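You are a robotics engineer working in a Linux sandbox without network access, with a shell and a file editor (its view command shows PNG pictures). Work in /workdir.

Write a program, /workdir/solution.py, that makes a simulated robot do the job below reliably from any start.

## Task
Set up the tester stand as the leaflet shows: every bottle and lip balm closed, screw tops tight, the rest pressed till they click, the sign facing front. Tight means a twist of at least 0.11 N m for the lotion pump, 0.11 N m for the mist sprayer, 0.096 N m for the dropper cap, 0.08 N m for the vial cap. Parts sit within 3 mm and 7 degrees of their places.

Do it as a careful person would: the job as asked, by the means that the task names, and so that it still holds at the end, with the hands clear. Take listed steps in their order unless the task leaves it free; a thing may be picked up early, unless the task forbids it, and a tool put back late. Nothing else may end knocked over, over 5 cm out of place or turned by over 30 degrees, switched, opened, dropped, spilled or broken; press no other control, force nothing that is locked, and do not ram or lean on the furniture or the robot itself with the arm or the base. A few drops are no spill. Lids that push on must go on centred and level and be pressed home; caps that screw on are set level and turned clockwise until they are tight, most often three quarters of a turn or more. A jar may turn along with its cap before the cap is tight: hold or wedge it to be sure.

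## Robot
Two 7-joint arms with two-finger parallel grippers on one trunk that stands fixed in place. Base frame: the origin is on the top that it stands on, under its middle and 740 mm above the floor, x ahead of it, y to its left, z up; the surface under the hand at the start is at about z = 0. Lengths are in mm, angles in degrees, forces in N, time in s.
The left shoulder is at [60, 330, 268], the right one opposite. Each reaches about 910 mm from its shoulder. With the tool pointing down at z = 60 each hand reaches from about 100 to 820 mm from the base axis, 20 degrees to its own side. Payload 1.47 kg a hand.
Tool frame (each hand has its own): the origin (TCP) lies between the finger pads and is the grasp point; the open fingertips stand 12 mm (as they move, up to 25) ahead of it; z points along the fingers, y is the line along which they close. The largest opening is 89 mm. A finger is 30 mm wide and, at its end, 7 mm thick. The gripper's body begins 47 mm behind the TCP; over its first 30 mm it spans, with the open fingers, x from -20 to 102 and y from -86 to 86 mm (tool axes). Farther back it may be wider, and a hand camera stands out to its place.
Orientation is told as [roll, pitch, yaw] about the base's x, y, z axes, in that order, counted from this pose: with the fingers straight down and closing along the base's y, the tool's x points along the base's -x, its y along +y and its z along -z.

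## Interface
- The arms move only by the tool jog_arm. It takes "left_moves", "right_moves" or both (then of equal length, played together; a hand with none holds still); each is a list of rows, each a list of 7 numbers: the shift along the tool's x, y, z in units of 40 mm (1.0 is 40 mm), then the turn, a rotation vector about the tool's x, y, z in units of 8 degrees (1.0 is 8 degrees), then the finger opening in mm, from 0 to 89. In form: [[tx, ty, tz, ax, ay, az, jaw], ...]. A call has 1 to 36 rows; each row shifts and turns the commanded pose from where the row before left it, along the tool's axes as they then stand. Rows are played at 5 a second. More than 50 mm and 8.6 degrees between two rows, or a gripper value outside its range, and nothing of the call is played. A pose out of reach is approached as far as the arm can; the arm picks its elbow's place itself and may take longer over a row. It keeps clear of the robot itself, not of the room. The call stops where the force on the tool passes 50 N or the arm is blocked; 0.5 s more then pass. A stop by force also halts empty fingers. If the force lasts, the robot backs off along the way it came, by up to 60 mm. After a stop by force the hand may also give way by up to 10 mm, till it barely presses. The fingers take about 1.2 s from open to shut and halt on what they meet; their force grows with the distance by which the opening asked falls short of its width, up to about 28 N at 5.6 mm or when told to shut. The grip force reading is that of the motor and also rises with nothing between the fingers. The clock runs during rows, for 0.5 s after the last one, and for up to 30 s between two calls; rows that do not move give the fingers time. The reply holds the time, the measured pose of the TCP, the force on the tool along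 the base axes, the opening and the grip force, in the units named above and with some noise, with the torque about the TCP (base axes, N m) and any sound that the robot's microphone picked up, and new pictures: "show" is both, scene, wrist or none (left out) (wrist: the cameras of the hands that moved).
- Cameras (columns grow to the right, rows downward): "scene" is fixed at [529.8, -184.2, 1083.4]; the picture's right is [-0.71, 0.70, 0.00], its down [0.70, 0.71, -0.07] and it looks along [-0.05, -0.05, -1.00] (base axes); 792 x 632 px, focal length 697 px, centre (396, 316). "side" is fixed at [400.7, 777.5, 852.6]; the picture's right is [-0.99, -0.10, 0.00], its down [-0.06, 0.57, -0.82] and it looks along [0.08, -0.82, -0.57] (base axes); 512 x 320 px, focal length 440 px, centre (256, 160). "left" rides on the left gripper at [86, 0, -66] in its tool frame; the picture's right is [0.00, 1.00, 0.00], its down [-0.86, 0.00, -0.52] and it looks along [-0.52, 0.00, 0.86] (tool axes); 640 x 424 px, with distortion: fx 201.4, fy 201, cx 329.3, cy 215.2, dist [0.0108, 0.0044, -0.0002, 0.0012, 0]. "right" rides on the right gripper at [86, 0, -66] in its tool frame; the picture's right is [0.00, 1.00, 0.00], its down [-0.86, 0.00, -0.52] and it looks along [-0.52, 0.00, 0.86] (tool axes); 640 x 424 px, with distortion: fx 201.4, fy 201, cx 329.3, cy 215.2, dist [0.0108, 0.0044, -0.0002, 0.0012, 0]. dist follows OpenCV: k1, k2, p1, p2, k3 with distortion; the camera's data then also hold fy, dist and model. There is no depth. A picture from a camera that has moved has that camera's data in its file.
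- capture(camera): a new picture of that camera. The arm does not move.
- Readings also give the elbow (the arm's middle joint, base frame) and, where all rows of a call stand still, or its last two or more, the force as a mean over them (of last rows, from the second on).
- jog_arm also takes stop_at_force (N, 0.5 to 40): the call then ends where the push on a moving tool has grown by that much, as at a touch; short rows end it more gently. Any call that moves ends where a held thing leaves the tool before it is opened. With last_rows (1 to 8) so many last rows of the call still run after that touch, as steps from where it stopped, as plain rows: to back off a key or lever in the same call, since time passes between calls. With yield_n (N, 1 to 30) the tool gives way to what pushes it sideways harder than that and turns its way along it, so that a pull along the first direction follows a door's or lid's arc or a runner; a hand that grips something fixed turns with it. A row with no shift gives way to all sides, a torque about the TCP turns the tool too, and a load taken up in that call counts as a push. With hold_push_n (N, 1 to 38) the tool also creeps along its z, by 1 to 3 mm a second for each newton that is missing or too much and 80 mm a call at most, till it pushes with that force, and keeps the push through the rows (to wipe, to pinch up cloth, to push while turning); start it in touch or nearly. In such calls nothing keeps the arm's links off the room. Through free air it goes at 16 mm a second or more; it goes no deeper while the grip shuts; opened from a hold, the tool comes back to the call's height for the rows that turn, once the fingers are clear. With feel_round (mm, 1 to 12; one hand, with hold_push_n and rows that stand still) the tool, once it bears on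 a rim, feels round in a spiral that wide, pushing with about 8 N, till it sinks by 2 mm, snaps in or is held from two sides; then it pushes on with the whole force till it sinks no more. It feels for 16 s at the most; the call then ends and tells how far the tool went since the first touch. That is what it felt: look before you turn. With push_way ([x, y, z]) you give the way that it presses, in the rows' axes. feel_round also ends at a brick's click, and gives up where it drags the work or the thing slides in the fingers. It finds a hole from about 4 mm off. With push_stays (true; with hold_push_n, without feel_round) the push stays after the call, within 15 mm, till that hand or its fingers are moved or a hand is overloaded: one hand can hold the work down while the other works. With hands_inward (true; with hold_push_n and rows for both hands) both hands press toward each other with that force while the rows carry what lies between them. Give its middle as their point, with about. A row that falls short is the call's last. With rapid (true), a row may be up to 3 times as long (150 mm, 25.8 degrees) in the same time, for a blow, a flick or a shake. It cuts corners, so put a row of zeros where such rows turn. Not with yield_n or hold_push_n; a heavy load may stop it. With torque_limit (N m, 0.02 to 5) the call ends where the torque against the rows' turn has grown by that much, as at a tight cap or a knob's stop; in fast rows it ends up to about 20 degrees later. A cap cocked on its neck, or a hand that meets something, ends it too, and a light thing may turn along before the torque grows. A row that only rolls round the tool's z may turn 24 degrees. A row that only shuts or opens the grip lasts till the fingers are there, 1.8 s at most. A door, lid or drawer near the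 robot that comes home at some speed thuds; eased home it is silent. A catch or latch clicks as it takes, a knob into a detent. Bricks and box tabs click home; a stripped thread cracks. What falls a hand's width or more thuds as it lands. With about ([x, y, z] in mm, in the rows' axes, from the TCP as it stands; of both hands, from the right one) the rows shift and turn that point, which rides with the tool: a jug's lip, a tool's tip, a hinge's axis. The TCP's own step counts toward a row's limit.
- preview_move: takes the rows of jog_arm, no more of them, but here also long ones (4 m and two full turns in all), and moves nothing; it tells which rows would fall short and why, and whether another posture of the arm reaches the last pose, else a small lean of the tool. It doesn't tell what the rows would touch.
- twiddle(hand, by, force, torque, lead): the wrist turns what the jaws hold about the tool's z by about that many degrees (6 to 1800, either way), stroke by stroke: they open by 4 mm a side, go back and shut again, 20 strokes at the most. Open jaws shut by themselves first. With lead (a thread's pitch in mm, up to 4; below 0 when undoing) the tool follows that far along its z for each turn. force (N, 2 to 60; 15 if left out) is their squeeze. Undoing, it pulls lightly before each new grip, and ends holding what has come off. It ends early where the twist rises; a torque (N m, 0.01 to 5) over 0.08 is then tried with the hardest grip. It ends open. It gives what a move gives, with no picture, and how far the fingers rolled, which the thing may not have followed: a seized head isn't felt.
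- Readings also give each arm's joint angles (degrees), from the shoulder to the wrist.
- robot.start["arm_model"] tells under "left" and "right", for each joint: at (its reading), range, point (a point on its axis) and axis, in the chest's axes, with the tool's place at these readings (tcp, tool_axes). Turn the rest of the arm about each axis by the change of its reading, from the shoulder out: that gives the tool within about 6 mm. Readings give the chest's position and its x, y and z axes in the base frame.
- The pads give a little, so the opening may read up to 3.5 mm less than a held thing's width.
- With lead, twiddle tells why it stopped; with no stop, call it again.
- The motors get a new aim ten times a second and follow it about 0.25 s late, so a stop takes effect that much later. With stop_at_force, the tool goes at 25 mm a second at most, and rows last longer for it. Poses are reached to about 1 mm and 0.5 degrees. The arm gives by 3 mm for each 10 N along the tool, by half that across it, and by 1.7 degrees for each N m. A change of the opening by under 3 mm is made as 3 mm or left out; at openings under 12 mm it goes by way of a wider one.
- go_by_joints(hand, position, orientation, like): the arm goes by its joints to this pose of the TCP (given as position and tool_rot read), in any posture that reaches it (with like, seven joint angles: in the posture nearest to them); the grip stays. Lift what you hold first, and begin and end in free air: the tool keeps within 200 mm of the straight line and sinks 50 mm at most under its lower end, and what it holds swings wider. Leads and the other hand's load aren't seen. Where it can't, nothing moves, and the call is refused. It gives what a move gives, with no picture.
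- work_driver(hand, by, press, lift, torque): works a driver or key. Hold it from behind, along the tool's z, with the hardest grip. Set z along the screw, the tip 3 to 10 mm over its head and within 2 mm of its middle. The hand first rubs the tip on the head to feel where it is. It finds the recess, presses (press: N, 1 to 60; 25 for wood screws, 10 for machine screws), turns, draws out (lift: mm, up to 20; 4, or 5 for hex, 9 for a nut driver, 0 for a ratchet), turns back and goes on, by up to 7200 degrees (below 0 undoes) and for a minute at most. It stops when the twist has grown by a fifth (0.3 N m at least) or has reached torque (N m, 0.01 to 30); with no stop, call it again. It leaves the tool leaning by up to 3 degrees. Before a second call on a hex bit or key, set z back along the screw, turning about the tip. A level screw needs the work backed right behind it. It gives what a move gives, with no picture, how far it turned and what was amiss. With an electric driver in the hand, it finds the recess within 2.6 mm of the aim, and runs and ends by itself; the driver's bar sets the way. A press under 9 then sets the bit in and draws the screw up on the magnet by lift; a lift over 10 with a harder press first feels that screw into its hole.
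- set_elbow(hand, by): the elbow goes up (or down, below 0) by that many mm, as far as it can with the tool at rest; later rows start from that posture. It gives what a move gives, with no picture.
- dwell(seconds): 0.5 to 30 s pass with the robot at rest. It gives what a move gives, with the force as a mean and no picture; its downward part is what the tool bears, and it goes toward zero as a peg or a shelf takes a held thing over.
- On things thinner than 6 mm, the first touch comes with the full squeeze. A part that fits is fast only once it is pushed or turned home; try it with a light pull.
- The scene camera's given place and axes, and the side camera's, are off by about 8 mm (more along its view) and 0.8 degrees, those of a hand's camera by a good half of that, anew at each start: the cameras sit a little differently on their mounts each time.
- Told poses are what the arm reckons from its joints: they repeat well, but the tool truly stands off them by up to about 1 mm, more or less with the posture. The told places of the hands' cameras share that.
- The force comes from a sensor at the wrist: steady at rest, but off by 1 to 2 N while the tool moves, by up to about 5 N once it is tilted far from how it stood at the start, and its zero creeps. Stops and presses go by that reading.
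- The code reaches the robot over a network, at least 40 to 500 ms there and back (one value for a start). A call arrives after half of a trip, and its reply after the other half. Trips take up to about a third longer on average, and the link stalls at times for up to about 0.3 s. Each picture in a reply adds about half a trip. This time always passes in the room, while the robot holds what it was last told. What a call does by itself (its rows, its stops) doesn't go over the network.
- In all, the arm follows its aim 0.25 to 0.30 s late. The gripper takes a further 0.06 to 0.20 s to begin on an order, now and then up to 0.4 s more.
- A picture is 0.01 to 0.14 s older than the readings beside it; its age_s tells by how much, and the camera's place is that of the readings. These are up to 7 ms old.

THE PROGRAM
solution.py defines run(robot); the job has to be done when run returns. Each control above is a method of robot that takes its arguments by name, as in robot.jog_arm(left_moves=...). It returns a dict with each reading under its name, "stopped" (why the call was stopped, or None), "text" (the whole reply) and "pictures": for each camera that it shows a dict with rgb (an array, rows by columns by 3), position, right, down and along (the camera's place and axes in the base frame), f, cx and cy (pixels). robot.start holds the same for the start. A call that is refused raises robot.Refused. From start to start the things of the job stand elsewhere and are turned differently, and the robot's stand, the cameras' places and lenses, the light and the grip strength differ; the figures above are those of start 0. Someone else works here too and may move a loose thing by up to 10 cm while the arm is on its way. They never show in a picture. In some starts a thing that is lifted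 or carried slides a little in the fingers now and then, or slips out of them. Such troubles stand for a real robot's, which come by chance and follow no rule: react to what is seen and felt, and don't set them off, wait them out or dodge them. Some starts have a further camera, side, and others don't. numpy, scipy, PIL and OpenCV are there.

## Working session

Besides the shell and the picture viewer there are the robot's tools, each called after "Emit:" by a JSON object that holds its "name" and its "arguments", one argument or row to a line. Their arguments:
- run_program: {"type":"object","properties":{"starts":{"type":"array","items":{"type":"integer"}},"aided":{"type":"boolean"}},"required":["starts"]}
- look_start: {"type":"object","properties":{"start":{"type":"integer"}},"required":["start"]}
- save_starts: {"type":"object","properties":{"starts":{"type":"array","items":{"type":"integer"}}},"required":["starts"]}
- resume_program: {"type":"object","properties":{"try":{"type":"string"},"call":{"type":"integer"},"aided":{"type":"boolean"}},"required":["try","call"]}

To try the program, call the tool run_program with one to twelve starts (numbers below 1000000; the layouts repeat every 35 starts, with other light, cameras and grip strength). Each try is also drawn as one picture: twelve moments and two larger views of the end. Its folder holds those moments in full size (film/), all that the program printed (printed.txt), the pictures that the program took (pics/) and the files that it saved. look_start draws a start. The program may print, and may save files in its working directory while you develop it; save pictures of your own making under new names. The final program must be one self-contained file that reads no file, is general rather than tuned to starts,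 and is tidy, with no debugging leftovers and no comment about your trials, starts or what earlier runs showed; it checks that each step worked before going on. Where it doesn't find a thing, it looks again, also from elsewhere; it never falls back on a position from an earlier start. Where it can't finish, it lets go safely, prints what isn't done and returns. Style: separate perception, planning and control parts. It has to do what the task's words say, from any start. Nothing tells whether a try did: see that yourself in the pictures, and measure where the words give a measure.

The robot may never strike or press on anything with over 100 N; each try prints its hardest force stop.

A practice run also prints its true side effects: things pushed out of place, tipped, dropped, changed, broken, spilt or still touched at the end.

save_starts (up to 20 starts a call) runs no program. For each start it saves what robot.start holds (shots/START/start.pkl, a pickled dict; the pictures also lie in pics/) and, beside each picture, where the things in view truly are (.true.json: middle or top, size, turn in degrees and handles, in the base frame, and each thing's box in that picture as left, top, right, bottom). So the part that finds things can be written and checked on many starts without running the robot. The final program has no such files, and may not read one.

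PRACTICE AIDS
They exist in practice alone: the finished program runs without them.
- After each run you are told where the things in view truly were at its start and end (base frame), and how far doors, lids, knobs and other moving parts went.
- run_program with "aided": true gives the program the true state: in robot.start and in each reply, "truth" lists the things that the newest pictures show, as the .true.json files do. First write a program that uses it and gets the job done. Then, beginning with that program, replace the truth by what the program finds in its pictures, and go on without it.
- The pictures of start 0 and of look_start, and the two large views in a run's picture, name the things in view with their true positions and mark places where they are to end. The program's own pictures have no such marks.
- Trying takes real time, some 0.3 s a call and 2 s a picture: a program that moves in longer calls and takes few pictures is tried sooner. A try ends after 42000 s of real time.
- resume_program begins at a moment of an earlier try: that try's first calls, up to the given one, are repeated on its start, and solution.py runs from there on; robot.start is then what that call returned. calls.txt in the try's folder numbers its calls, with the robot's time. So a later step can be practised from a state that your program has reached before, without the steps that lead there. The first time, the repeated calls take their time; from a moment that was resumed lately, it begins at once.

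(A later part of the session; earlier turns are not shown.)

```bash
cd /workdir/dev; cat src/d3_search.py
```

```text
from d2_parts import *
# ======================================================================================================================
# PERCEPTION: finding parts by their colours
# ======================================================================================================================

# Brightness and its spread; red and blue; their spread along and across that hue. See shades().
PAINTS = {"white": (0.2, 0.26, 0.05, -0.02, 0.024, 0.016), "clear": (0.16, 0.13, 0.005, -0.003, 0.022, 0.015),
          "silver": (-0.05, 0.34, 0.05, -0.005, 0.05, 0.035), "black": (-0.95, 0.3, 0.045, 0.01, 0.04, 0.035),
          "gold": (-0.2, 0.36, 0.24, -0.41, 0.14, 0.04), "amber": (-0.8, 0.28, 0.42, -0.22, 0.17, 0.08),
          "teal": (-0.33, 0.26, -0.48, 0.03, 0.13, 0.03), "blue": (-0.88, 0.28, -0.11, 0.45, 0.14, 0.045),
          "pink": (-0.38, 0.24, 0.48, -0.05, 0.09, 0.035), "yellow": (-0.12, 0.22, 0.19, -0.72, 0.18, 0.04),
          "green": (-0.16, 0.22, -0.15, -0.54, 0.13, 0.04), "purple": (-0.54, 0.3, 0.29, 0.39, 0.12, 0.045)}
SLANTS = 6                                       # directions of edges that are told apart
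LAYERS = [*PAINTS, *["edge"] * SLANTS, "in view", "dark"]
EDGE = LAYERS.index("edge")
INSIDE, AROUND = 80, 36
GREYS = ("white", "clear", "silver")
SEE_THROUGH = {"clear": 0.12, "silver": 0.1, "amber": 0.6}           # the share of the ground's hue that a paint takes on
# The same for the mat, the bench and the robot's mat.
GROUNDS = np.float32([(0.0, 0.035, 0.002, 0.0, 0.012, 0.012), (0.0, 0.05, 0.24, -0.31, 0.04, 0.02),
                      (-0.39, 0.05, 0.01, 0.03, 0.018, 0.018)])


def bell(values, middle, spread):
    return np.exp(-0.5 * np.minimum(((values - middle) / spread) ** 2, 60)) / (2.507 * spread)


def hue_density(colours, red, blue, lengthwise, across):
    c, s = unit([red, blue]).tolist()
    return (bell(colours[1] * c + colours[2] * s, red * c + blue * s, lengthwise)
            * bell(colours[2] * c - colours[1] * s, 0.0, across))


def edge_frame(slant):
    """For a small square of pixels, their distances along and across an edge in one of the SLANTS directions."""
    return np.tensordot(turn(2, -180 * slant / SLANTS)[:2, :2], np.indices((17, 17))[::-1] - 8, 1)


def edge_filter(slant):
    """Gives the height of a sharp step in that direction, and nothing for an even slope."""
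    lengthwise, across = edge_frame(slant)
    narrow, wide = (across * bell(across, 0, width) * bell(lengthwise, 0, 2.0) for width in (1.0, 2.8))
    kernel = narrow / np.sum(narrow * across) - wide / np.sum(wide * across)
    return np.float32(kernel / np.sum(kernel * np.clip(across / 2.5, -0.5, 0.5)))


def backdrop(view, world):
    """What each pixel would show without the parts.

    Returns how far (mm) it lies outside each of the GROUNDS, whether it shows a post, and whether anything else.
    """
    rows, columns = view.rgb.shape[:2]
    rays = view.rays(np.stack(np.meshgrid(np.arange(0.5, columns, 2), np.arange(0.5, rows, 2)), -1)).reshape(-1, 3)
    on_mat, on_bench = (view.eye + rays * ((view.eye[2] - z) / np.maximum(-rays[:, 2], 0.1))[:, None]
                        for z in world.stand[2, 3] + np.array([MAT_TOP, 0]))
    local = np.linalg.inv(world.stand)
    off_mat = outside(carry(local, on_mat), MAT)
    off_robot_mat = outside(on_bench @ world.stand[:3, :3], ROBOT_MAT)
    covered = ((view.screens + bench_screens(world, 1.5, posts=False)).hide(view.eye, on_mat)
               | (outside(carry(local, on_mat), MAT_PRINT) < 0) | (outside(carry(local, on_bench), BENCH) > -3))
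    layers = (off_mat, -np.minimum(off_mat, off_robot_mat), off_robot_mat,
              post_screens(world, 1.0).hide(view.eye, on_mat), covered)
    layers = np.stack([cv2.resize(np.float32(a).reshape(rows // 2, -1), (columns, rows)) for a in layers])
    return layers[:3], layers[3] > 0.2, layers[4] > 0.2


def shades(view, ground, bare):
    """Each pixel's colour as (brightness, red, blue) in logarithms, and that of the ground around it.

    Brightness counts from that of the mat in the same light, and red and blue from the mat's grey, so that neither
    shadows nor the camera's colour cast matter. ground tells which of the GROUNDS lies behind a pixel, and bare whether
    nothing known covers it.
    """
    red, green, blue = np.log(cv2.GaussianBlur(view.rgb, (3, 3), 0.7).astype(np.float32) + 12).transpose(2, 0, 1)
    own, plain = np.stack([green, red - green, blue - green]), GROUNDS[:, [0, 2, 3]][ground].transpose(2, 0, 1)
    sampled = bare & (ground == 0) if np.sum(bare & (ground == 0)) > 2000 else bare
    own[1:] -= np.median((own - plain)[1:, sampled], axis=1)[:, None, None]
    light = (own - plain).transpose(1, 2, 0)
    usable = np.float32(bare & (np.hypot(light[..., 1], light[..., 2]) < 0.04 + 0.06 * (ground > 0)))[..., None]
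    window = int(np.clip(30 * view.focal[0] / view.eye[2], 10, 50)) * 2 + 1
    spread = cv2.blur(cv2.blur(np.dstack([light * usable, usable]), (window, window)), (window, window))
    filled = np.where(usable, light, spread[..., :3] / (spread[..., 3:] + 1e-4))
    offset, scale = np.float32([3.2, -0.25, -0.25]), np.float32([100, 500, 500])
    light = cv2.medianBlur(((filled - offset) * scale + 0.5).clip(0, 255).astype(np.uint8), window) / scale + offset
    own[0] -= light[..., 0]
    return own, light[..., 1:].transpose(2, 0, 1)


@lru_cache(maxsize=None)
def sprite(kind, standing):
    """What a part shows from directions 0, 10 ... 180 degrees off its axis, the eye being on the side of its x.

    Returns, for each direction, points counted from its middle, their layers of evidence and the area shown. The points
    are INSIDE ones on its face, then AROUND ones on its outline and as many just beyond it. Of a clear cover that stands
    on end only the closed end catches the light.
    """
    skin = kind.skin(0.6)
    if kind.clear and standing:
        skin = skin[skin[:, 2] > kind.height - 0.1]
    levels, names = zip(*kind.paints)
    paint = np.array([LAYERS.index(name) for name in names])[np.searchsorted(levels, skin[:, 2] - 1e-6)]
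    if names == ("silver",):
        paint[(skin[:, 2] == kind.mouth[0]) & (np.hypot(*skin[:, :2].T) < kind.mouth[1])] = LAYERS.index("black")
    points, layers, areas = [], [], []
    for slant in range(0, 181, 10):
        local = (skin - UP * kind.middle) @ turn(1, slant)
        order = np.argsort(-local[:, 2])
        shown = order[np.unique(np.round(local[order, :2]) @ [1000, 1], return_index=True)[1]]
        shape = np.zeros((200, 200), np.uint8)
        shape[tuple(np.round(local[shown, 1::-1] + 100).astype(int).T)] = 1
        chosen = [evenly(shown, INSIDE)]
        flat = [local[chosen[0], :2]]
        for size in (1, 7):
            grown = cv2.dilate(shape, cv2.getStructuringElement(cv2.MORPH_ELLIPSE, (size, size)))
            contours, _ = cv2.findContours(grown, cv2.RETR_EXTERNAL, cv2.CHAIN_APPROX_NONE)
            flat.append(evenly(np.vstack(contours)[:, 0], AROUND) - 100.0)
            chosen.append(shown[np.linalg.norm(flat[-1][:, None] - local[shown, :2], axis=2).argmin(1)])
        points.append(np.c_[np.vstack(flat), local[np.concatenate(chosen), 2]] @ turn(1, slant).T)
        layers.append(np.r_[paint[chosen[0]], [EDGE] * AROUND, paint[chosen[2]]])
        areas.append(len(shown))
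    return np.float32(points), np.array(layers), np.float32(areas)


def evenly(items, count):
    return items[((np.arange(count) + 0.5) * len(items) / count).astype(int)]


class Evidence:
    """For each paint, how much likelier each pixel of a view shows it than the bare bench: log odds, in tenths."""

    def __init__(self, view, world):
        self.view = view
        off_grounds, post, covered = backdrop(view, world)
        ground = off_grounds.argmin(0)
        own, tint = shades(view, ground, ~covered & ~post)
        hues, bare = own - np.concatenate([0 * tint[:1], tint]), 1.0
        for off, (level, spread, *hue) in zip(off_grounds, GROUNDS.tolist()):
            shaded = bell(own[0], level - 0.15, 0.2) * (own[0] < level)
            bare += (off < 6) * (0.8 * bell(own[0], level, spread) + 0.25 * shaded) * hue_density(hues, *hue)
        self.odds = np.full((len(LAYERS), *ground.shape), 10, np.int8)
        plain = GROUNDS[:, [0, 2, 3]][ground].transpose(2, 0, 1)
        for layer, (name, paint) in zip(self.odds, PAINTS.items()):
            pure, at_edge = (bell(c[0], *paint[:2]) * hue_density(c - SEE_THROUGH.get(name, 0) * plain, *paint[2:])
                             for c in (own, own + 0.7 * (own - plain)))
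            layer[:] = 10 * np.log((0.8 * pure + 0.5 * at_edge) / bare + (0.25 if name == "clear" else 0.06))
            layer[post] = 0 if name in GREYS else np.maximum(layer[post], 0)
        for slant, layer in enumerate(self.odds[EDGE:EDGE + SLANTS]):
            step = np.sqrt(sum(cv2.filter2D(channel, -1, edge_filter(slant)) ** 2 for channel in own))
            grain = [np.median(step[::4, ::4][(ground == k)[::4, ::4]]) if np.any(ground[::4, ::4] == k) else 0
                     for k in range(len(GROUNDS))]
            crest = step / cv2.dilate(step + 1e-6, np.uint8(np.abs(edge_frame(slant)[0, 5:-5, 5:-5]) < 0.6))
            layer[:] = np.clip(20 * np.log(step / (2.4 * np.float32(grain)[ground] + 0.012) + 0.1), -15, 25)
            layer[:] = np.minimum(layer, np.clip(90 * (crest - 0.62), -5, 25))
        self.odds[EDGE:EDGE + SLANTS, cv2.dilate(np.uint8(post), np.ones((3, 3))) > 0] = 0
        self.odds[LAYERS.index("dark")] *= (own[0] < plain[0] - 0.18) & ~post
        covered[[0, -1]] = covered[:, [0, -1]] = True
        self.odds[:, covered] = 0

    def look_up(self, layers, pixels):
        _, rows, columns = self.odds.shape
        pixels = (pixels + 0.5).astype(np.int32)
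        return self.odds[layers, pixels[..., 1].clip(0, rows - 1), pixels[..., 0].clip(0, columns - 1)]

    def weight(self, points):
        return np.minimum((250 / np.linalg.norm(points - self.view.eye, axis=-1)) ** 2, 2)

    def explain(self, kind, pose):
        """Takes the pixels that a part covers out of the search."""
        if kind.length:
            pieces = [box(-kind.length / 2 - 4, kind.length / 2 + 4, -7, 7, 0, kind.height + 4, 30)]
        else:
            pieces = [np.vstack([ring(r0 + 1.5, z0 - 1.5, 12), ring(r1 + 1.5, z1 + 1.5, 12)])
                      for (z0, r0), (z1, r1) in zip(kind.profile, kind.profile[1:])]
        covered = np.zeros(self.odds.shape[1:], np.uint8)
        for piece in pieces:
            pixels = self.view.project(carry(pose, piece))
            if self.view.frames(pixels).any():
                cv2.fillConvexPoly(covered, cv2.convexHull((pixels + 0.5).astype(np.int32)), 1)
        self.odds[:, covered > 0] = 0

    def support(self, kind, middles, axes, only=""):
        """Log odds times area for parts at these middles and axes; or only their area that is "in view" or "dark"."""
        points, layers, areas = sprite(kind, bool(abs(axes[0, 2]) > 0.95))
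        toward = unit(self.view.eye - middles)
        cosine = np.sum(toward * axes, -1, keepdims=True)
        row = np.round(np.degrees(np.arccos(cosine[:, 0].clip(-1, 1))) / 10).astype(int)
        side = unit(toward - cosine * axes + [1e-4, 2e-4, 0])
        frame = np.stack([side, np.cross(axes, side), axes], 1).astype(np.float32)
        pixels, layers = self.view.project(np.float32(middles[:, None]) + points[row] @ frame), layers[row]
        rim = pixels[:, INSIDE:-AROUND]
        slants = azimuth(np.roll(rim, 1, 1) - np.roll(rim, -1, 1)) * SLANTS / 180
        layers[:, INSIDE:-AROUND] += np.round(slants).astype(int) % SLANTS
        odds = self.look_up(LAYERS.index(only) if only else layers, pixels)
        odds[:, -AROUND:] = np.maximum(odds[:, -AROUND:], 0)
        face, outline, spill = (part.mean(1) / 10 for part in np.split(odds, [INSIDE, INSIDE + AROUND], axis=1))
        colour, doubt = face - spill, np.maximum(face - spill - 2 * np.maximum(outline, 0), 0)
        mean = face if only else colour - 0.7 * doubt + 1.3 * outline
        return mean * areas[row] * self.weight(middles)


@dataclass
class Sighting:
    kind: Kind
    middle: np.ndarray
    axis: np.ndarray
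    score: float
    area: float
    dark: float                                  # the part of that area that is darker than the ground

    @property
    def pose(self):
        return along(self.middle - self.axis * self.kind.middle, self.axis)

    def overlaps(self, other):
        """Whether the two would have to fill the same space."""
        cores = [carry(s.pose, [UP * z for z in steps(min(6, s.kind.middle), s.kind.height - 6, 4)]) for s in (self, other)]
        radii = [np.interp(steps(min(6, s.kind.middle), s.kind.height - 6, 4), *np.transpose(s.kind.profile))
                 for s in (self, other)]
        return (np.linalg.norm(cores[0][:, None] - cores[1], axis=2) < 0.7 * (radii[0][:, None] + radii[1])).any()

    @property
    def worth(self):
        """Its rank among rivals: by score and cleanness, and lower for a squat part on its side, which is rare.

        Metal shows dark streaks, which clear plastic does not.
        """
        rare = self.kind.height < self.kind.width and abs(self.axis[2]) < 0.95
        streaks = (self.dark / max(self.area, 1) - 0.08) / 0.06
        likeness = {"silver": 0.5 + streaks, "clear": 0.5 - streaks}.get(self.kind.paints[-1][1], 1)
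        likeness = np.clip(likeness, 0.1, 1) if len(self.kind.paints) == 1 else 1
        return self.score * abs(self.score) / max(self.area, 1) * likeness * (0.5 if rare else 1)

    @property
    def in_view(self):
        """How much of it was seen, in units of its cross-section."""
        return self.area / (np.pi * self.kind.width ** 2 / 4)

    @property
    def plausible(self):
        """Whether enough of it was seen, and that clearly enough, to believe in it."""
        return self.in_view > 0.35 and self.score > 0.6 * self.area


class Search:
    """Looks for parts in several views of one region, the surest first; what one part explains, no other may claim."""

    CELL = 2.5

    def __init__(self, views, world, known, centre=None, radius=np.inf):
        self.world, self.evidence = world, [Evidence(view, world) for view in views]
        for name, pose in known:
            self.explain(KINDS[name], pose)
        x0, x1, y0, y1 = BENCH
        if centre is not None:
            x, y, _ = carry(np.linalg.inv(world.stand), centre)
            x0, x1, y0, y1 = x - radius, x + radius, y - radius, y + radius
        grid = sheet(x0, x1, y0, y1, 0, self.CELL)
        self.grid = carry(world.stand, grid).reshape(len(np.unique(grid[:, 1])), -1, 3).astype(np.float32)
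        self.grid[..., 2] = world.ground(self.grid)

    def explain(self, kind, pose):
        for evidence in self.evidence:
            evidence.explain(kind, pose)

    def support(self, kind, middles, axes, only=""):
        middles, axes = (a.reshape(-1, 3) for a in np.broadcast_arrays(middles, axes))
        return sum(evidence.support(kind, middles, axes, only) for evidence in self.evidence)

    def sighting(self, kind, middle, axis):
        return Sighting(kind, middle, axis, *[self.support(kind, middle, axis, only)[0] for only in ("", *LAYERS[-2:])])

    def blots(self, paint, height, size, round_top=False):
        """The few spots on the ground above which, at that height, a patch of paint of about that size shows best."""
        points = self.grid + np.float32(UP * height)

        face = outline = 0
        for evidence in self.evidence:
            pixels, weight = evidence.view.project(points), np.float32(evidence.weight(points))
            face += weight * evidence.look_up(LAYERS.index(paint), pixels)
            if round_top:
                outline += weight * np.max([evidence.look_up(EDGE + k, pixels) for k in range(SLANTS)], 0)
        total = cv2.GaussianBlur(face, (0, 0), size / 4 / self.CELL)
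        if round_top:
            hoop = bell(np.hypot(*np.indices((19, 19)) - 9) * self.CELL, size / 2, 1.0)
            outline = cv2.filter2D(outline, -1, hoop / hoop.sum())
            total = np.minimum(0.5 * total, np.maximum(outline, 0)) + outline
        peaks = np.flatnonzero((total == cv2.dilate(total, np.ones((9, 9)))) & (total != 0))
        return self.grid.reshape(-1, 3)[peaks[np.argsort(-total.ravel()[peaks])[:8]]].astype(float)

    def guesses(self, kind):
        """Rough (middle, axis) pairs, for all the ways in which the part can rest."""
        radius, tries = max(r for _, r in kind.profile), []
        headings = direction(np.arange(0.0, 360, 12))
        for (low, _), (high, paint) in zip([(0, ""), *kind.paints], kind.paints):
            size = 2 * np.interp(steps(low + 0.2, high, 2), *np.transpose(kind.profile)).max()
            if high - low > 10 and size > 9:
                slides = (kind.middle - steps(low + size / 3, max(high - size / 3, low + size / 3), 4))[:, None, None]
                tries += [(spot + UP * radius + slides * headings, headings) for spot in self.blots(paint, radius, size)]
        paint = next(name for level, name in kind.paints if level >= kind.middle)
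        ends = [(kind.middle, UP)] * kind.stands + [(kind.height - kind.middle, -UP)] * (paint in GREYS[1:])
        for height, axis in ends:
            showing, span = kind.height * (1 + axis[2] * kind.clear) / 2, max(4, kind.height / 6)
            tries += [(spot + sheet(-span, span, -span, span, height, max(span / 4, 2)), axis)
                      for spot in self.blots(paint, showing, kind.width, kind.clear)]
        if kind.profile[0][1] < 5.5:
            tries += [(carry(self.world.stand, (x, y, MAT_TOP + 3 + kind.middle)), UP) for x, y, *_ in POSTS[:4]]
        found = []
        for middles, axes in tries:
            middles, axes = (a.reshape(-1, 3) for a in np.broadcast_arrays(middles, axes))
            score = self.support(kind, middles, axes)
            found.append((score.max(), middles[score.argmax()], axes[score.argmax()]))
        return [guess[1:] for guess in sorted(found, key=lambda guess: -guess[0])[:7] if guess[0] > 0]

    def climb(self, kind, middle, axis):
        """Improves a guess by small steps. A lying part may also be raised or pitched a little, at a price."""
        lying = abs(axis[2]) < 0.95
        x = np.r_[middle, azimuth(axis), 90 - angle_between(axis, UP)]
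        level = np.r_[self.world.ground(middle) + max(r for _, r in kind.profile), 0] if lying else x[[2, 4]]
        moves = np.diag([1, 1, 0.7, 140 / kind.height, 100 / kind.height])[[0, 1, 2, 3, 4] if lying else [0, 1]]
        moves = np.vstack([0 * moves[:1], moves, -moves])
        for size in (3.0, 1.5, 0.75):
            for _ in range(6):
                tried = x + size * moves
                score = self.support(kind, tried[:, :3], direction(tried[:, 3], tried[:, 4]))
                best = np.argmax(score - np.abs(score) * (np.abs(tried[:, [2, 4]] - level) @ [0.008, 0.002]))
                x = tried[best]
                if best == 0:
                    break
        return self.sighting(kind, x[:3], direction(x[3], x[4]))

    def sightings(self, kind):
        guesses = self.guesses(kind)
        if kind.name in self.world.parts:
            guesses.append((self.world.middle(kind.name), self.world.parts[kind.name][:3, 2]))
        found = [self.climb(kind, *guess) for guess in guesses]
        lying = [s for s in found if abs(s.axis[2]) < 0.95 and kind.height < 70]
        return found + [self.climb(kind, s.middle + s.axis * (kind.height - 2 * kind.middle), -s.axis) for s in lying]

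    def find(self, names):
        """The sightings of as many of these parts as can be seen."""
        found = {}
        while len(found) < len(names):
            hopefuls = [s for name in names if name not in found for s in self.sightings(KINDS[name])
                        if s.plausible and not self.world.shut_off(s.middle)]
            sure = []
            for hopeful in share_out(hopefuls):
                now = self.sighting(hopeful.kind, hopeful.middle, hopeful.axis)
                if now.plausible and now.score > 0.75 * hopeful.score:
                    sure.append(now)
                    self.explain(now.kind, now.pose)
            if not sure:
                break
            found.update({s.kind.name: s for s in sure})
        return found


def share_out(sightings):
    """At most one sighting for each part and each spot, chosen so that they score most together; the best first."""
    spots, names, table = [], sorted({s.kind.name for s in sightings}), {}
    for s in sorted(sightings, key=lambda s: -s.worth):
        spot = next((i for i, first in enumerate(spots) if first.overlaps(s)), len(spots))
        spots += [s] * (spot == len(spots))
        table.setdefault((names.index(s.kind.name), spot), s)
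    worth = np.zeros((len(names), len(spots)))
    for place, s in table.items():
        worth[place] = s.worth
    chosen = [table[place] for place in zip(*linear_sum_assignment(worth, maximize=True)) if place in table]
    return sorted(chosen, key=lambda s: -s.worth)
```

```bash
cd /workdir/dev; cat src/g_scout.py src/i_job.py
```

```text
from f_control import *
# ======================================================================================================================
# CONTROL: looking for things
# ======================================================================================================================


class Scout:
    """Moves the hands' cameras about to keep the world up to date."""

    ROUNDS = ({"left": ((210, -50), (330, -60), (350, 110)),
               "right": ((-320, -20), (-170, -20), (-20, -40), (120, 0), (240, 60))},
              {"left": ((420, 10), (290, 150), (270, -130)),
               "right": ((-390, 90), (-250, -130), (-230, 110), (-60, -140), (90, -140), (170, 130))})
    OVER_PARTS, OVER_LEAFLET, LOOKING_JAW = 120.0, 280.0, 56.0

    def __init__(self, rig):
        self.rig, self.looks = rig, dict.fromkeys(KINDS, 0)

    @property
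    def world(self):
        return self.rig.world

    def look_at(self, hand, points, sights, distance, room, screens=Screens()):
        """Views of the points from about these directions; those that cannot be had are left out."""
        views = []
        hand.rise()
        hand.set_jaw(max(hand.jaw, self.LOOKING_JAW))
        for sight in sights:
            joints = plan_view(hand.arm, room, hand.joints, hand.opening, points, sight, distance, screens)
            try:
                if joints is not None:
                    self.rig.travel(hand, joints, room)
                    views.append(self.rig.view(hand.side))
            except Trouble as trouble:
                print(f"A view is left out: {trouble}.")
        return views

    def look_down(self, hand, spots):
        """Views from well above spots on the bench."""
        room = self.rig.room(hand, blanket=self.OVER_LEAFLET if self.world.leaflet is None else self.OVER_PARTS)
        return [view for spot in spots for view in self.look_at(hand, spot[None], [-UP], 250.0, room)]

    def look_round(self, spots):
        """Views of the whole bench."""
        views = []
        for hand in self.rig.hands:
            if hand is self.rig.right or self.world.parts:
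                self.rig.park(self.rig.other(hand))
            views += self.look_down(hand, carry(self.world.stand, [(x, y, MAT_TOP) for x, y in spots[hand.side]]))
        return views

    def first_glance(self):
        """Finds the stand roughly in the first pictures, or else in new ones from higher up."""
        rig = self.rig
        views = [rig.as_view(camera, picture) for camera, picture in rig.robot.start["pictures"].items()]
        for _ in range(3):
            stand = spot_stand(views)
            if stand is not None:
                return World(stand, find_leaflet(views, stand))
            for hand in rig.hands:
                hand.glide(shifted(hand.pose, UP * 50))
            views = [rig.view(camera) for camera in ("scene", "left", "right")]
        raise Trouble("the stand is not to be seen")

    def survey(self):
        """Finds the stand, the leaflet and the parts, and calibrates the hands' cameras on the stand's edges."""
        rig, views = self.rig, []
        world, lenses = self.first_glance(), [hand.lens for hand in rig.hands]
        rig.world = world
        for spots in self.ROUNDS:
            views += self.look_round(spots)
            world.stand, share = fit_stand_afresh(views, world.stand, world_screens(world), lenses)
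            print("CALIBRATE", f"{share:.2f}", world.stand[:3, 3], *[lens.round(2).tolist() for lens in lenses])  # DEBUG
            leaflet = find_leaflet(views, world.stand)
            world.leaflet = world.leaflet if leaflet is None else leaflet
            self.find(views, [name for name in KINDS if name not in world.parts])
            print("SURVEY", world.missing, {n: carry(np.linalg.inv(world.stand), world.middle(n)).round().tolist() + [round(azimuth(p[:3, 2])) * int(is_lying(p)), round(angle_between(p[:3, 2], UP))] for n, p in world.parts.items()})  # DEBUG
            if share > 0.5 and leaflet is not None and not world.missing:
                break
        if share < 0.4 or world.leaflet is None:
            raise Trouble("the stand and the leaflet cannot be measured")
        room = rig.room(rig.right, blanket=self.OVER_PARTS if world.missing else Room.NOTHING)
        for across, heading, elevation in ((60, 150, -50), (60, 60, -70), (-60, 10, -50), (-40, -90, -60)):
            point = carry(world.stand, [(across, 0, HIGH_TOP)])
            views += self.look_at(rig.right, point, [world.stand[:3, :3] @ direction(heading, elevation)], 150.0, room)
        world.stand, share = fit_stand(views, world.stand, world_screens(world), (3, 3, 0.3, 0.5), (3, 2, 1.5, 1.5), lenses)
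        print("CALIBRATE", f"{share:.2f}", world.stand[:3, 3], *[lens.round(2).tolist() for lens in lenses])  # DEBUG

    def find(self, views, wanted, centre=None, radius=np.inf):
        """Updates the world from the views, searching them afresh for the wanted parts."""
        world = self.world
        if not views:
            return
        if "sign" in wanted:
            known = [world.parts["sign"]] if "sign" in world.parts else []
            poses = (sign_pose(views, world, pose) for pose in [*known, find_sign(views, world.stand)] if pose is not None)
            pose = next((pose for pose in poses if pose is not None), None)
            world.missing = world.missing - {"sign"} if pose is not None else world.missing | {"sign"}
            world.parts.update({} if pose is None else {"sign": pose})
        take_stock(views, world, [name for name in wanted if name != "sign"], centre, radius)

    def look_closely(self, hand, name):
        """Views of a loose part from two sides, of a lying one towards its ends; of a small grey one from a third side.

        Each time that a part is looked at anew, the sides are turned on a little.
        """
        world, kind = self.world, KINDS[name]
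        pose, middle = world.parts[name], world.middle(name)
        across = pose[:3, 2] if is_lying(pose) else np.cross(UP, middle - hand.arm.shoulder)
        first = azimuth(pose[:3, 1] if kind.length else across) + (0, 25, -25)[self.looks[name] % 3]
        sides = (0, 90, 180) if kind.short and kind.paints[0][1] in GREYS else (0, 180)
        self.looks[name] += 1
        distance = 150.0 if kind.short or is_lying(pose) else 200.0
        return self.look_at(hand, carry(pose, kind.skin(12)), direction(first + np.array(sides), -55.0), distance,
                            self.rig.room(hand), world_screens(world, name))

    def look_at_seated(self, hand, name):
        """Views of a part in the stand from two sides."""
        world = self.world
        sights = direction(azimuth(world.stand[:3, 1]) + np.array([-30, 50]), -50.0)
        return self.look_at(hand, carry(world.parts[name], KINDS[name].skin(12)), sights, 160.0, self.rig.room(hand),
                            world_screens(world, name))

    def search(self, names):
        """Looks for missing parts: first around where they were, then all over the bench."""
        world, hand = self.world, self.rig.right
        for name in names:
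            if name in world.missing and name in world.parts:
                centre = world.middle(name) * [1, 1, 0]
                self.rig.park(self.rig.left)
                self.find(self.look_down(hand, centre + ring(70, MAT_TOP, 3)), [name], centre, 160)
        for spots in self.ROUNDS:
            if world.missing & set(names):
                self.find(self.look_round(spots), list(world.missing))

    def locate(self, hand, name):
        """Makes sure where a loose part is and how it lies."""
        for _ in range(3):
            self.search([name])
            if name in self.world.missing:
                break
            self.rig.park(self.rig.other(hand))
            before = self.world.middle(name)
            self.find(self.look_closely(hand, name), [name], before, 60)
            print("LOCATE", name, self.world.missing, carry(np.linalg.inv(self.world.stand), self.world.middle(name)), self.world.middle(name) - before, f"h{azimuth(self.world.parts[name][:3, 2]):.0f} t{angle_between(self.world.parts[name][:3, 2], UP):.0f}")  # DEBUG
            if name not in self.world.missing and np.linalg.norm(self.world.middle(name) - before) < 30:
                return
        raise Trouble(f"the {name} is not to be found")
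from h_skills import *
# ======================================================================================================================
# THE JOB
# ======================================================================================================================


class Job:
    """The leaflet's steps, in its order."""

    TRIES = 5
    AWKWARD = 20.0                               # the cost of a plan from which on it pays to move things first
    ROLL = 27.0                                  # how far a lying part may roll when the mat is shaken

    def __init__(self, robot):
        self.rig = Rig(robot)
        self.scout = Scout(self.rig)
        self.skills = Skills(self.rig, self.scout)
        self.way_back = None                     # the stroke and the pose with which the held part was taken

    @property
    def world(self):
        return self.rig.world

    def plan(self, name, source, without=()):
        """How the right hand would take a part from source to its place; without names parts to leave out."""
        hand, there = self.rig.right, resting_place(self.world, name)
        room = self.rig.room(hand, [name, *without], [(name, source), (name, there)], handled=name)
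        return plan_setting(hand.arm, room, name, hand.joints, source)

    def cost_onward(self, name, pose, without=()):
        transfer = self.plan(name, pose, without)
        return transfer.cost if transfer else np.inf

    def take(self, hand, name, transfer):
        d = lambda st: (round(azimuth(st.low[:3, 0]) - 135), round(np.degrees(np.arcsin(st.low[2, 0]))), st.opening, round(float(st.cost), 1))  # DEBUG
        print("PLAN", name, f"{transfer.cost:.1f}", hand.side, f"span{transfer.span:.0f}", transfer.hold[:3, 3], d(transfer.pick), d(transfer.place))  # DEBUG
        self.way_back = transfer.pick, self.world.parts[name]
        self.skills.pick(hand, name, transfer)

    def stage(self, hand, name, limit):
        """Moves a part to where, and turns it to how, it is easier to take. Returns False if that costs over limit."""
        world, kind, source = self.world, KINDS[name], self.world.parts[name]
        self.rig.park(self.rig.other(hand))
        room, best = self.rig.room(hand, handled=name), None
        for stand_in in stand_ins(kind) if is_lying(source) else [StandIn(kind, kind)]:
            if limit - stand_in.cost > self.AWKWARD - 3 and stand_in.is_free(room, source):
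                plan = partial(stand_in.plan, hand.arm, room, hand.joints, source)
                found = best_leaving(world, name, world.middle(name), plan, partial(self.cost_onward, name),
                                     limit - stand_in.cost)
                best, limit = (found, found[0].cost + stand_in.cost - 2) if found else (best, limit)
        if best:
            self.take(hand, name, best[0])
            self.skills.lay_down(hand, best[0].place, best[1])
        return bool(best)

    def clear_beside(self, name, cost):
        """Moves a neighbour away, if a part is then taken for much less than cost. Tells whether it did."""
        world, pose = self.world, self.world.parts[name]
        gaps = {other: nearest(carry(pose, KINDS[name].skin(6)), carry(its_pose, KINDS[other].skin(6)))
                for other, its_pose in world.others(name, "sign", *world.seated, *world.missing)}
        costs = {other: self.cost_onward(name, pose, [other]) for other in gaps if gaps[other] < 40}
        for other in sorted(costs, key=lambda other: (costs[other], gaps[other])):
            if costs[other] + 10 <= cost:
                self.scout.locate(self.rig.right, other)
                if any(self.stage(hand, other, 2 * self.AWKWARD + 10) for hand in self.rig.hands[::-1]):
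                    return True
        return False

    def fetch_and_set(self, name):
        rig = self.rig
        for moves_left in range(4, -1, -1):
            self.scout.locate(rig.right, name)
            transfer = self.plan(name, self.world.parts[name])
            cost = transfer.cost if transfer else np.inf
            if not (moves_left and cost > self.AWKWARD and (
                    self.stage(rig.right, name, cost - 3) or self.stage(rig.left, name, cost - 8)
                    or self.clear_beside(name, cost))):
                break
        if not transfer:
            raise Trouble(f"no way is found to bring the {name} to its place")
        rig.park(rig.left)
        self.take(rig.right, name, transfer)
        self.skills.set_in_place(rig.right, transfer.place)

    def put_down(self, hand):
        """Leaves what a hand holds where it is best taken up again; else where it came from; else right below."""
        world, kind = self.world, hand.held
        self.skills.check_grip(hand)
        hand.rise()
        room = self.rig.room(hand)
        best = None if kind.length or hand.span != kind.width else best_leaving(
            world, kind.name, hand.pose[:3, 3],
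            lambda pose: plan_placing(hand.arm, room, kind, hand.joints, hand.hold, pose, floor_at(world, kind, pose)),
            lambda pose: min(self.cost_onward(kind.name, pose), 60))
        for way in filter(None, (best, self.way_back)):
            try:
                return self.skills.lay_down(hand, *way)
            except Trouble as trouble:
                print(f"Putting down: {trouble}.")
                self.skills.check_grip(hand)
        hand.feel_down(shifted(hand.pose, -UP * hand.height), pace=8.0)
        self.skills.let_go(hand, hand.width + 12)
        world.missing.add(kind.name)

    def let_go_safely(self):
        """Puts down what a hand holds, and brings both hands into free air."""
        for hand in self.rig.hands:
            hand.ease_off()
            try:
                if hand.held:
                    self.put_down(hand)
            except Trouble as trouble:
                print(f"Putting down: {trouble}.")
            if not hand.held and hand.rise_to is not None and hand.jaw == 0 and hand.width > 5:
                hand.set_jaw(hand.width + 9)
            hand.rise()

    def secure(self, name):
        """Moves a part that could roll off the mat, once that is touched, to where it cannot."""
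        try:
            print("STEP secure", name, room_to_roll(self.world, name))  # DEBUG
            self.scout.locate(self.rig.right, name)
            if room_to_roll(self.world, name) < self.ROLL:
                any(self.stage(hand, name, 2 * self.AWKWARD + 10) for hand in self.rig.hands[::-1])
        except Trouble as trouble:
            print(f"Trouble: {trouble}.")
            self.let_go_safely()

    def do_step(self, name):
        world, kind, hand, skills = self.world, KINDS[name], self.rig.right, self.skills
        for _ in range(self.TRIES):
            if name in world.closed or kind.on and kind.on not in world.closed:
                return
            try:
                print("STEP", name)  # DEBUG
                if name not in world.seated:
                    self.fetch_and_set(name)
                if name not in world.closed:
                    (skills.screw if kind.twist else skills.press if kind.on else skills.straighten)(hand, name)
            except Trouble as trouble:
                print(f"Trouble: {trouble}.")
                self.let_go_safely()

    def carry_out(self):
        self.scout.survey()
        rooms = {name: room_to_roll(self.world, name) for name in self.world.parts}
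        for name in sorted(rooms, key=rooms.get):
            if rooms[name] < self.ROLL:
                self.secure(name)
        for name in KINDS:
            self.do_step(name)
        self.rig.park(self.rig.right)


def run(robot):
    job = Job(robot)
    try:
        job.carry_out()
    except (Trouble, robot.Refused) as trouble:
        print(f"Giving up: {trouble}.")
        job.let_go_safely()
    undone = [name for name in KINDS if not job.world or name not in job.world.closed]
    print("Not done: " + ", ".join(undone) + "." if undone else "The stand is set up.")
```

```bash
cd /workdir/dev; cat src/h_skills.py
```

```text
from g_scout import *
# ======================================================================================================================
# CONTROL: taking, setting, screwing and pressing
# ======================================================================================================================


class Skills:
    """What a hand does with one part. Each skill checks its own result and raises Trouble where that is amiss."""

    NEAR = 28.0                                  # the height above a grip from which the last look is taken
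    LEAD, TURNING_PUSH, HARDEST_PRESS = 3.0, 17.0, 42.0

    def __init__(self, rig, scout):
        self.rig, self.scout = rig, scout
        self.turned = {}                         # how far each top has been screwed since it was set on

    @property
    def world(self):
        return self.rig.world

    def sight(self, views, name):
        """Corrects a loose part's pose from new views, and makes sure that it has not been moved or rolled away.

        The last view counts most, since the arm's own errors are there the most like those at the grip.
        """
        world, kind, screens = self.world, KINDS[name], world_screens(self.world, name)
        before, spread = world.parts[name], spread_of(kind, world.parts[name])
        fit = fit_part(views, kind, before, screens, spread)
        last = fit_part(views[-1:], kind, fit.pose, screens, np.minimum(spread / 2, 0.6), reaches=(2.0, 1.3))
        print("SIGHT", name, f"{fit.share:.2f} {last.share:.2f} n{last.count} d{fit.doubt:.2f}", carry(last.pose, UP * kind.middle) - world.middle(name))  # DEBUG
        if last.count > 15 and last.share < 0.6:
            last = reconsidered(views[-1:], world, kind, last, screens, 0.17)
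            print("AGAIN", f"{last.share:.2f}", carry(last.pose, UP * kind.middle) - world.middle(name), round(angle_between(last.pose[:3, 2], before[:3, 2])))  # DEBUG
        pose = same_way_round(kind, last.pose, before)
        if last.count > 15 and last.share < 0.35 or angle_between(pose[:3, 2], before[:3, 2]) > 30:
            raise Trouble(f"the {name} is no longer as it was")
        world.parts[name] = pose

    def grip_pose(self, name, transfer):
        """Where the tool has to be to take a part as planned, now that its pose is known better."""
        kind, pose = KINDS[name], self.world.parts[name]
        low = tool_for(transfer.pick.low, transfer.hold, pose, keep_heading=kind.length > 0)
        return shifted(low, UP * max(floor_at(self.world, kind, pose) - pad_bottom(low, transfer.span), 0))

    def reach_round(self, hand, low, name):
        """Lowers the open fingers on both sides of a part."""
        for height in (12.0, 0.0):
            if hand.feel_down(shifted(low, UP * height), pace=3.0, force=4.0) + height > 2.5 and hand.stopped:
                raise Trouble(f"the fingers met something on their way down to the {name}")

    def pick(self, hand, name, transfer):
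        rig, world, kind, stroke = self.rig, self.world, KINDS[name], transfer.pick
        rig.approach(hand, stroke)
        views = [rig.view(hand.side)]
        self.sight(views, name)
        hand.glide(shifted(self.grip_pose(name, transfer), UP * self.NEAR))
        views.append(rig.view(hand.side))
        self.sight(views, name)
        low = self.grip_pose(name, transfer)
        free = rig.room(hand, handled=name).fits(shifted(low, UP * 0.5), stroke.opening)
        if not free and apart(low, stroke.low)[0] > 2.5:
            raise Trouble(f"there is no room for the fingers at the {name}")
        self.reach_round(hand, low, name)
        hand.set_jaw(0)
        felt = min(set(COVERS) - world.seated, key=lambda cover: abs(KINDS[cover].width - hand.width), default=name)
        if name in COVERS and felt != name and transfer.span == kind.width and hand.grips(KINDS[felt].width):
            world.swap(*COVERS)
            hand.set_jaw(stroke.opening)
            raise Trouble(f"the {name} turns out to be the {felt}")
        if not (hand.grips(transfer.span) or is_askew(transfer.hold) and hand.width > kind.width - 4):
            width = hand.width
            hand.set_jaw(stroke.opening)
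            raise Trouble(f"the fingers closed to {width:.0f} mm where the {name} should be")
        source = world.parts.pop(name)
        hand.held, hand.hold = kind, between_jaws(kind, np.linalg.inv(hand.pose) @ source)
        hand.span, hand.downward = transfer.span, None
        hand.rise()
        spread = TAKEN_LYING_SPREAD if is_lying(source) else TAKEN_STANDING_SPREAD
        self.measure_hold(hand, [rig.view(hand.side)], spread)

    def check_grip(self, hand):
        """Makes sure that the part is still between the fingers as it was; if it is gone, it is sought below them."""
        kind, below = hand.held, hand.pose[:3, 3]
        if hand.grips(hand.span):
            return
        if hand.width > 2 and hand.grips(hand.width):
            hand.span = hand.width
            if is_askew(hand.hold):
                return
            raise Trouble(f"the {kind.name} has slid out of its grip")
        hand.held, below[2] = None, self.world.ground(below) + kind.width / 2
        self.world.parts[kind.name] = along(below - [kind.middle, 0, 0], direction(0.0))
        self.world.missing.add(kind.name)
        raise Trouble(f"the {kind.name} slipped out of the fingers")

    def measure_hold(self, hand, views, spread=CARRIED_SPREAD):
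        """Looks how a part is held. It slides downwards if at all; when just taken, it may be off along its axis."""
        self.check_grip(hand)
        if is_askew(hand.hold):
            return
        down, axis, before = unit(-UP @ hand.pose[:3, :3] * [1, 0, 1]), hand.hold[:3, 2], hand.downward
        ways = [down, axis, -axis] if before is None else [down, unit(down + before), before]
        fit = fit_hold([view.in_tool_frame() for view in views], hand.held, hand.hold, spread, ways)
        print("HOLD", f"{fit.near:.2f} n{fit.count} d{fit.doubt:.2f}", carry(fit.pose, UP * hand.held.middle) - carry(hand.hold, UP * hand.held.middle), f"{angle_between(fit.pose[:3, 2], hand.hold[:3, 2]):.1f}")  # DEBUG
        hand.hold, hand.downward = fit.pose, down

    def check_way_up(self, hand, views):
        """Makes sure that a cap or a clear cover, which is now upright, has its closed end at the top."""
        kind, views = hand.held, [view.in_tool_frame() for view in views]
        print("WAYUP", top_is_closed(views, kind, hand.hold) if kind.clear else kind.is_cap and hollowness(views, kind, flipped(kind, hand.hold), Screens()))  # DEBUG
        if (kind.clear and top_is_closed(views, kind, hand.hold) < 0
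                or kind.is_cap and wrong_way_round(views, kind, hand.hold, Screens())):
            hand.hold = hand.hold @ make_pose(turn(1, 180.0), UP * kind.height)
            raise Trouble(f"the {kind.name} is held upside down")

    def bring(self, hand, stroke):
        """Carries the held part to the top of a stroke, and looks whether it has slid on the way."""
        self.rig.approach(hand, stroke)
        self.measure_hold(hand, [self.rig.view(hand.side)])

    def let_go(self, hand, opening):
        """Opens the fingers on a part that rests on something, and withdraws."""
        self.world.parts[hand.held.name] = hand.pose @ hand.hold
        hand.held = None
        hand.set_jaw(opening)
        hand.rise()

    def lay_down(self, hand, stroke, pose):
        """Leaves the held part loose, at about that pose."""
        kind = hand.held
        self.bring(hand, stroke)
        low, room = tool_for(stroke.low, hand.hold, pose, keep_heading=kind.length > 0), self.rig.room(hand)
        if is_askew(hand.hold) or not (room.fits(shifted(low, UP * 2.5), stroke.opening)
                                       and can_reach(hand.arm, room, hand.joints, low)):
            low = stroke.low
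        hand.move(shifted(low, UP * 8), pace=5.0, stop_at_force=4.0)
        if not hand.stopped:
            spare = pad_bottom(low, hand.span) - floor_at(self.world, kind, pose)
            hand.feel_down(shifted(low, -UP * np.clip(spare, 3, 15)))
        self.let_go(hand, stroke.opening)

    def setting_pose(self, hand, stroke):
        """Where the tool has to be to set the held part in place, as it is now held."""
        kind, target, room = hand.held, resting_place(self.world, hand.held.name), self.rig.room(hand)
        low = tool_for(stroke.low, hand.hold, target, keep_heading=kind.length > 0)
        distance, angle = apart(low, stroke.low)
        free = room.fits(shifted(low, UP * 2.5), stroke.opening) and can_reach(hand.arm, room, hand.joints, low)
        if pad_bottom(low, kind.width) < target[2, 3] + kind.reach - 3 or not free and max(distance, angle) > 3:
            raise Trouble(f"the {kind.name} has shifted too far in the fingers")
        return low

    def aim(self, hand, stroke):
        """Looks past the held part at its place. Returns the tool pose that sets it there."""
        rig, world, kind = self.rig, self.world, hand.held
        low, depth = self.setting_pose(hand, stroke), entry_depth(kind)
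        rim = carry(resting_place(world, kind.name), ring(kind.width / 2, depth, 12))

        def screens_at(pose):
            return (hand_screens(pose, hand.width) + part_screens(kind, pose @ hand.hold) + world_screens(world, kind.on))

        views = []
        for pose in plan_peeks(hand.arm, rig.room(hand), hand.joints, shifted(low, UP * (depth + 8)), hand.opening,
                               hand.load, rim, screens_at):
            hand.glide(pose)
            views.append(rig.view(hand.side))
        self.measure_hold(hand, views)
        self.check_way_up(hand, views)
        if not kind.on:
            self.measure_stand(views)
        elif not self.measure_seated(views, kind.on):
            raise Trouble(f"the {kind.on} is not seen in its place")
        return self.setting_pose(hand, stroke)

    def measure_stand(self, views):
        stand, share = fit_stand(views, self.world.stand, world_screens(self.world))
        print("STAND", f"{share:.2f}", stand[:3, 3] - self.world.stand[:3, 3])  # DEBUG
        if share < 0.3:
            raise Trouble("the stand is not where it was")
        self.world.stand = stand

    def measure_seated(self, views, name):
        """Corrects the pose of a part in the stand. Tells whether the views show it there."""
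        fit = fit_seated(views, self.world, name)
        print("SEATED", name, f"{fit.share:.2f} n{fit.count} d{fit.doubt:.2f}", fit.pose[:3, 3] - self.world.parts[name][:3, 3], carry(np.linalg.inv(self.world.stand), fit.pose[:3, 3]))  # DEBUG
        if fit.share > 0.3 and fit.count > 15:
            self.world.parts[name] = fit.pose
        return self.world.parts[name] is fit.pose

    def confirm_seated(self, hand, name):
        """Makes sure that a part is in its place: by a look from where the hand is, or else from the front."""
        if not (self.measure_seated([self.rig.view(hand.side)], name)
                or self.measure_seated(self.scout.look_at_seated(hand, name), name)):
            self.mark_lost(name)
            raise Trouble(f"the {name} is not seen in its place")

    def lower(self, hand, low):
        """Lowers the held part towards the tool pose low till it meets something. Returns how far above low that is."""
        kind = hand.held
        force, pace = (3.0, 0.7) if kind.on else (6.0, 1.1)
        for height, speed in ((engagement(kind) + 3, 2.5 * pace), (-6.0, pace)):
            if hand.height > low[2, 3] + height + 1.5:
                hand.feel_down(shifted(low, UP * height), speed, force)
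                self.check_grip(hand)
                if hand.stopped:
                    print("INSERT", kind.name, f"gap {hand.height - low[2, 3]:.1f} foot {(hand.pose @ hand.hold)[2, 3]:.1f}", hand.pose[:2, 3] - low[:2, 3])  # DEBUG
                    return hand.height - low[2, 3]
        raise Trouble(f"the {kind.name} found nothing to rest on")

    def insert(self, hand, stroke, low):
        """Lowers the held part till it rests in its place. Where it meets a rim, it tries again a little to the side.

        A screw top is not lifted for that, since it would take its bottle along if it has caught the thread.
        """
        kind = hand.held
        slack = max(0.45 * engagement(kind), 2.5)
        hand.glide(shifted(low, UP * (entry_depth(kind) + 7)))
        gap = self.lower(hand, low)
        for offset in np.vstack([np.zeros(3), ring(1.0, 0, 6)[[3, 0, 2, 5, 4, 1]], ring(1.9, 0, 10), ring(2.8, 0, 12)]):
            if gap < slack:
                return
            if not offset.any():
                self.measure_hold(hand, [self.rig.view(hand.side)])
                before, low = low, self.setting_pose(hand, stroke)
                gap = (hand.pose @ hand.hold)[2, 3] - (low @ hand.hold)[2, 3]
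                if gap < slack or max(apart(before, low)) < 1:
                    continue
            if kind.twist and gap < engagement(kind) + 4:
                return hand.feel_round(3.5)
            aim = shifted(low, turn(2, azimuth(low[:3, 1]) + 90) @ offset)
            hand.glide(shifted(hand.pose, UP * 3), pace=3.0)
            hand.glide(shifted(aim, UP * (gap + 3)), pace=2.0)
            gap = self.lower(hand, aim)
        if gap >= slack:
            raise Trouble(f"the {kind.name} does not go into its place")

    def set_in_place(self, hand, stroke):
        world, kind, name = self.world, hand.held, hand.held.name
        self.bring(hand, stroke)
        low = self.aim(hand, stroke)
        clicks = hand.clicks
        self.insert(hand, stroke, low)
        if kind.length:
            self.slide_off(hand)
        self.let_go(hand, stroke.opening)
        world.parts[name], self.turned[name] = resting_place(world, name), 0.0
        world.seated.add(name)
        if hand.clicks > clicks and not kind.twist or name in HOLES:
            self.mark_closed(name)
        self.confirm_seated(hand, name)

    def slide_off(self, hand):
        """Lets the sign rock to rest between the barely opened fingers, which then slide off it upwards."""
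        hand.play([], KINDS["sign"].width + 3.3, rest=8)
        hand.move(shifted(hand.pose, UP * 32), pace=3.0)

    def straighten(self, hand, name):
        """Sets the sign upright if it leans in its slot."""
        for _ in range(3):
            print("LEAN", round(sign_lean(self.world), 1))  # DEBUG
            if sign_lean(self.world) < 3:
                return self.mark_closed(name)
            stroke = plan_straightening(hand.arm, self.rig.room(hand, [name]), hand.joints)
            self.rig.approach(hand, stroke)
            self.reach_round(hand, stroke.low, name)
            hand.set_jaw(0)
            self.slide_off(hand)
            hand.rise()
            self.confirm_seated(hand, name)
        raise Trouble(f"the {name} leans in its slot")

    def mark_closed(self, name):
        self.world.parts[name] = shifted(self.world.parts[name], -UP * KINDS[name].travel)
        self.world.closed.add(name)

    def mark_lost(self, name):
        self.world.seated.discard(name)
        self.world.closed.discard(name)
        self.world.missing.add(name)

    def come_over(self, hand, name, stroke):
        """Brings the empty hand over a part in the stand. Returns the stroke's low pose, corrected by a look."""
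        before = self.world.parts[name][:3, 3]
        self.rig.approach(hand, stroke)
        hand.glide(shifted(stroke.low, UP * self.NEAR))
        self.measure_seated([self.rig.view(hand.side)], name)
        return shifted(stroke.low, (self.world.parts[name][:3, 3] - before) * [1, 1, 0])

    def screw(self, hand, name):
        """Turns a top till the twist is well over what it needs, pushing down so that its bottle stays put.

        A top that binds before it has gone a turn is cocked; it is turned back to find its thread.
        """
        kind, world, turned, binds = KINDS[name], self.world, self.turned, 0
        stroke, arc = plan_turning(hand.arm, self.rig.room(hand, handled=name), kind, world.parts[name], hand.joints)
        low, limit = self.come_over(hand, name, stroke), turned[name] + 1300

        def grip_at(angle):
            return low @ upright(UP * np.clip(self.LEAD * turned[name] / 360, 0, kind.travel), angle)

        self.reach_round(hand, grip_at(0.0), name)
        while turned[name] < limit and binds < 4:
            tare = hand.force
            hand.set_jaw(0)
            if not hand.grips(kind.width):
                raise Trouble(f"the fingers do not find the {name}")
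            push = self.TURNING_PUSH + 5 * (turned[name] > 850)
            for share in (0.6, 1.0):
                hand.bear_down(share * push, tare)
            angle = hand.roll(arc, self.LEAD, pace=6.0, torque_limit=1.5 * kind.twist)
            stopped = bool(hand.stopped)
            hand.ease_off()
            turned[name] += angle
            print("SCREW", name, round(turned[name]), f"sunk {low[2, 3] - hand.height:.1f}", stopped)  # DEBUG
            tight = stopped and turned[name] > 360
            if stopped and not tight:
                binds, angle = binds + 1, angle + hand.roll(-angle - 10, self.LEAD, torque_limit=3 * kind.twist)
                turned[name] = max(turned[name] - arc, 0.0)
            hand.set_jaw(stroke.opening)
            if tight:
                hand.rise()
                return self.mark_closed(name)
            if angle > 100:
                hand.glide(grip_at(angle / 2))
            hand.glide(grip_at(0.0))
        raise Trouble(f"the {name} does not get tight")

    def press(self, hand, name):
        """Presses a top with the shut fingertips, harder and harder, till it clicks."""
        kind, world = KINDS[name], self.world
        stroke = plan_pressing(hand.arm, self.rig.room(hand, [name]), kind, world.parts[name], hand.joints)
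        low = self.come_over(hand, name, stroke)
        hand.glide(shifted(low, UP * 6), rest=2)
        tare, clicks = hand.force, hand.clicks
        first = hand.feel_down(shifted(low, -UP * 8)) - 8
        if not hand.stopped:
            self.mark_lost(name)
            raise Trouble(f"the fingertips do not find the {name}")
        for force in np.arange(10.0, self.HARDEST_PRESS + 1, 8.0):
            if hand.clicks == clicks:
                hand.bear_down(force, tare)
        hand.ease_off()
        hand.move(shifted(low, UP * (first + 1)))  # DEBUG
        last = hand.feel_down(shifted(low, -UP * 10)) - 10  # DEBUG
        print("PRESS", name, f"first {first:.1f} last {last:.1f} top {hand.height - fingertip(0):.1f}", hand.clicks - clicks)  # DEBUG
        hand.rise()
        if hand.clicks == clicks:
            raise Trouble(f"the {name} does not click")
        self.mark_closed(name)
```

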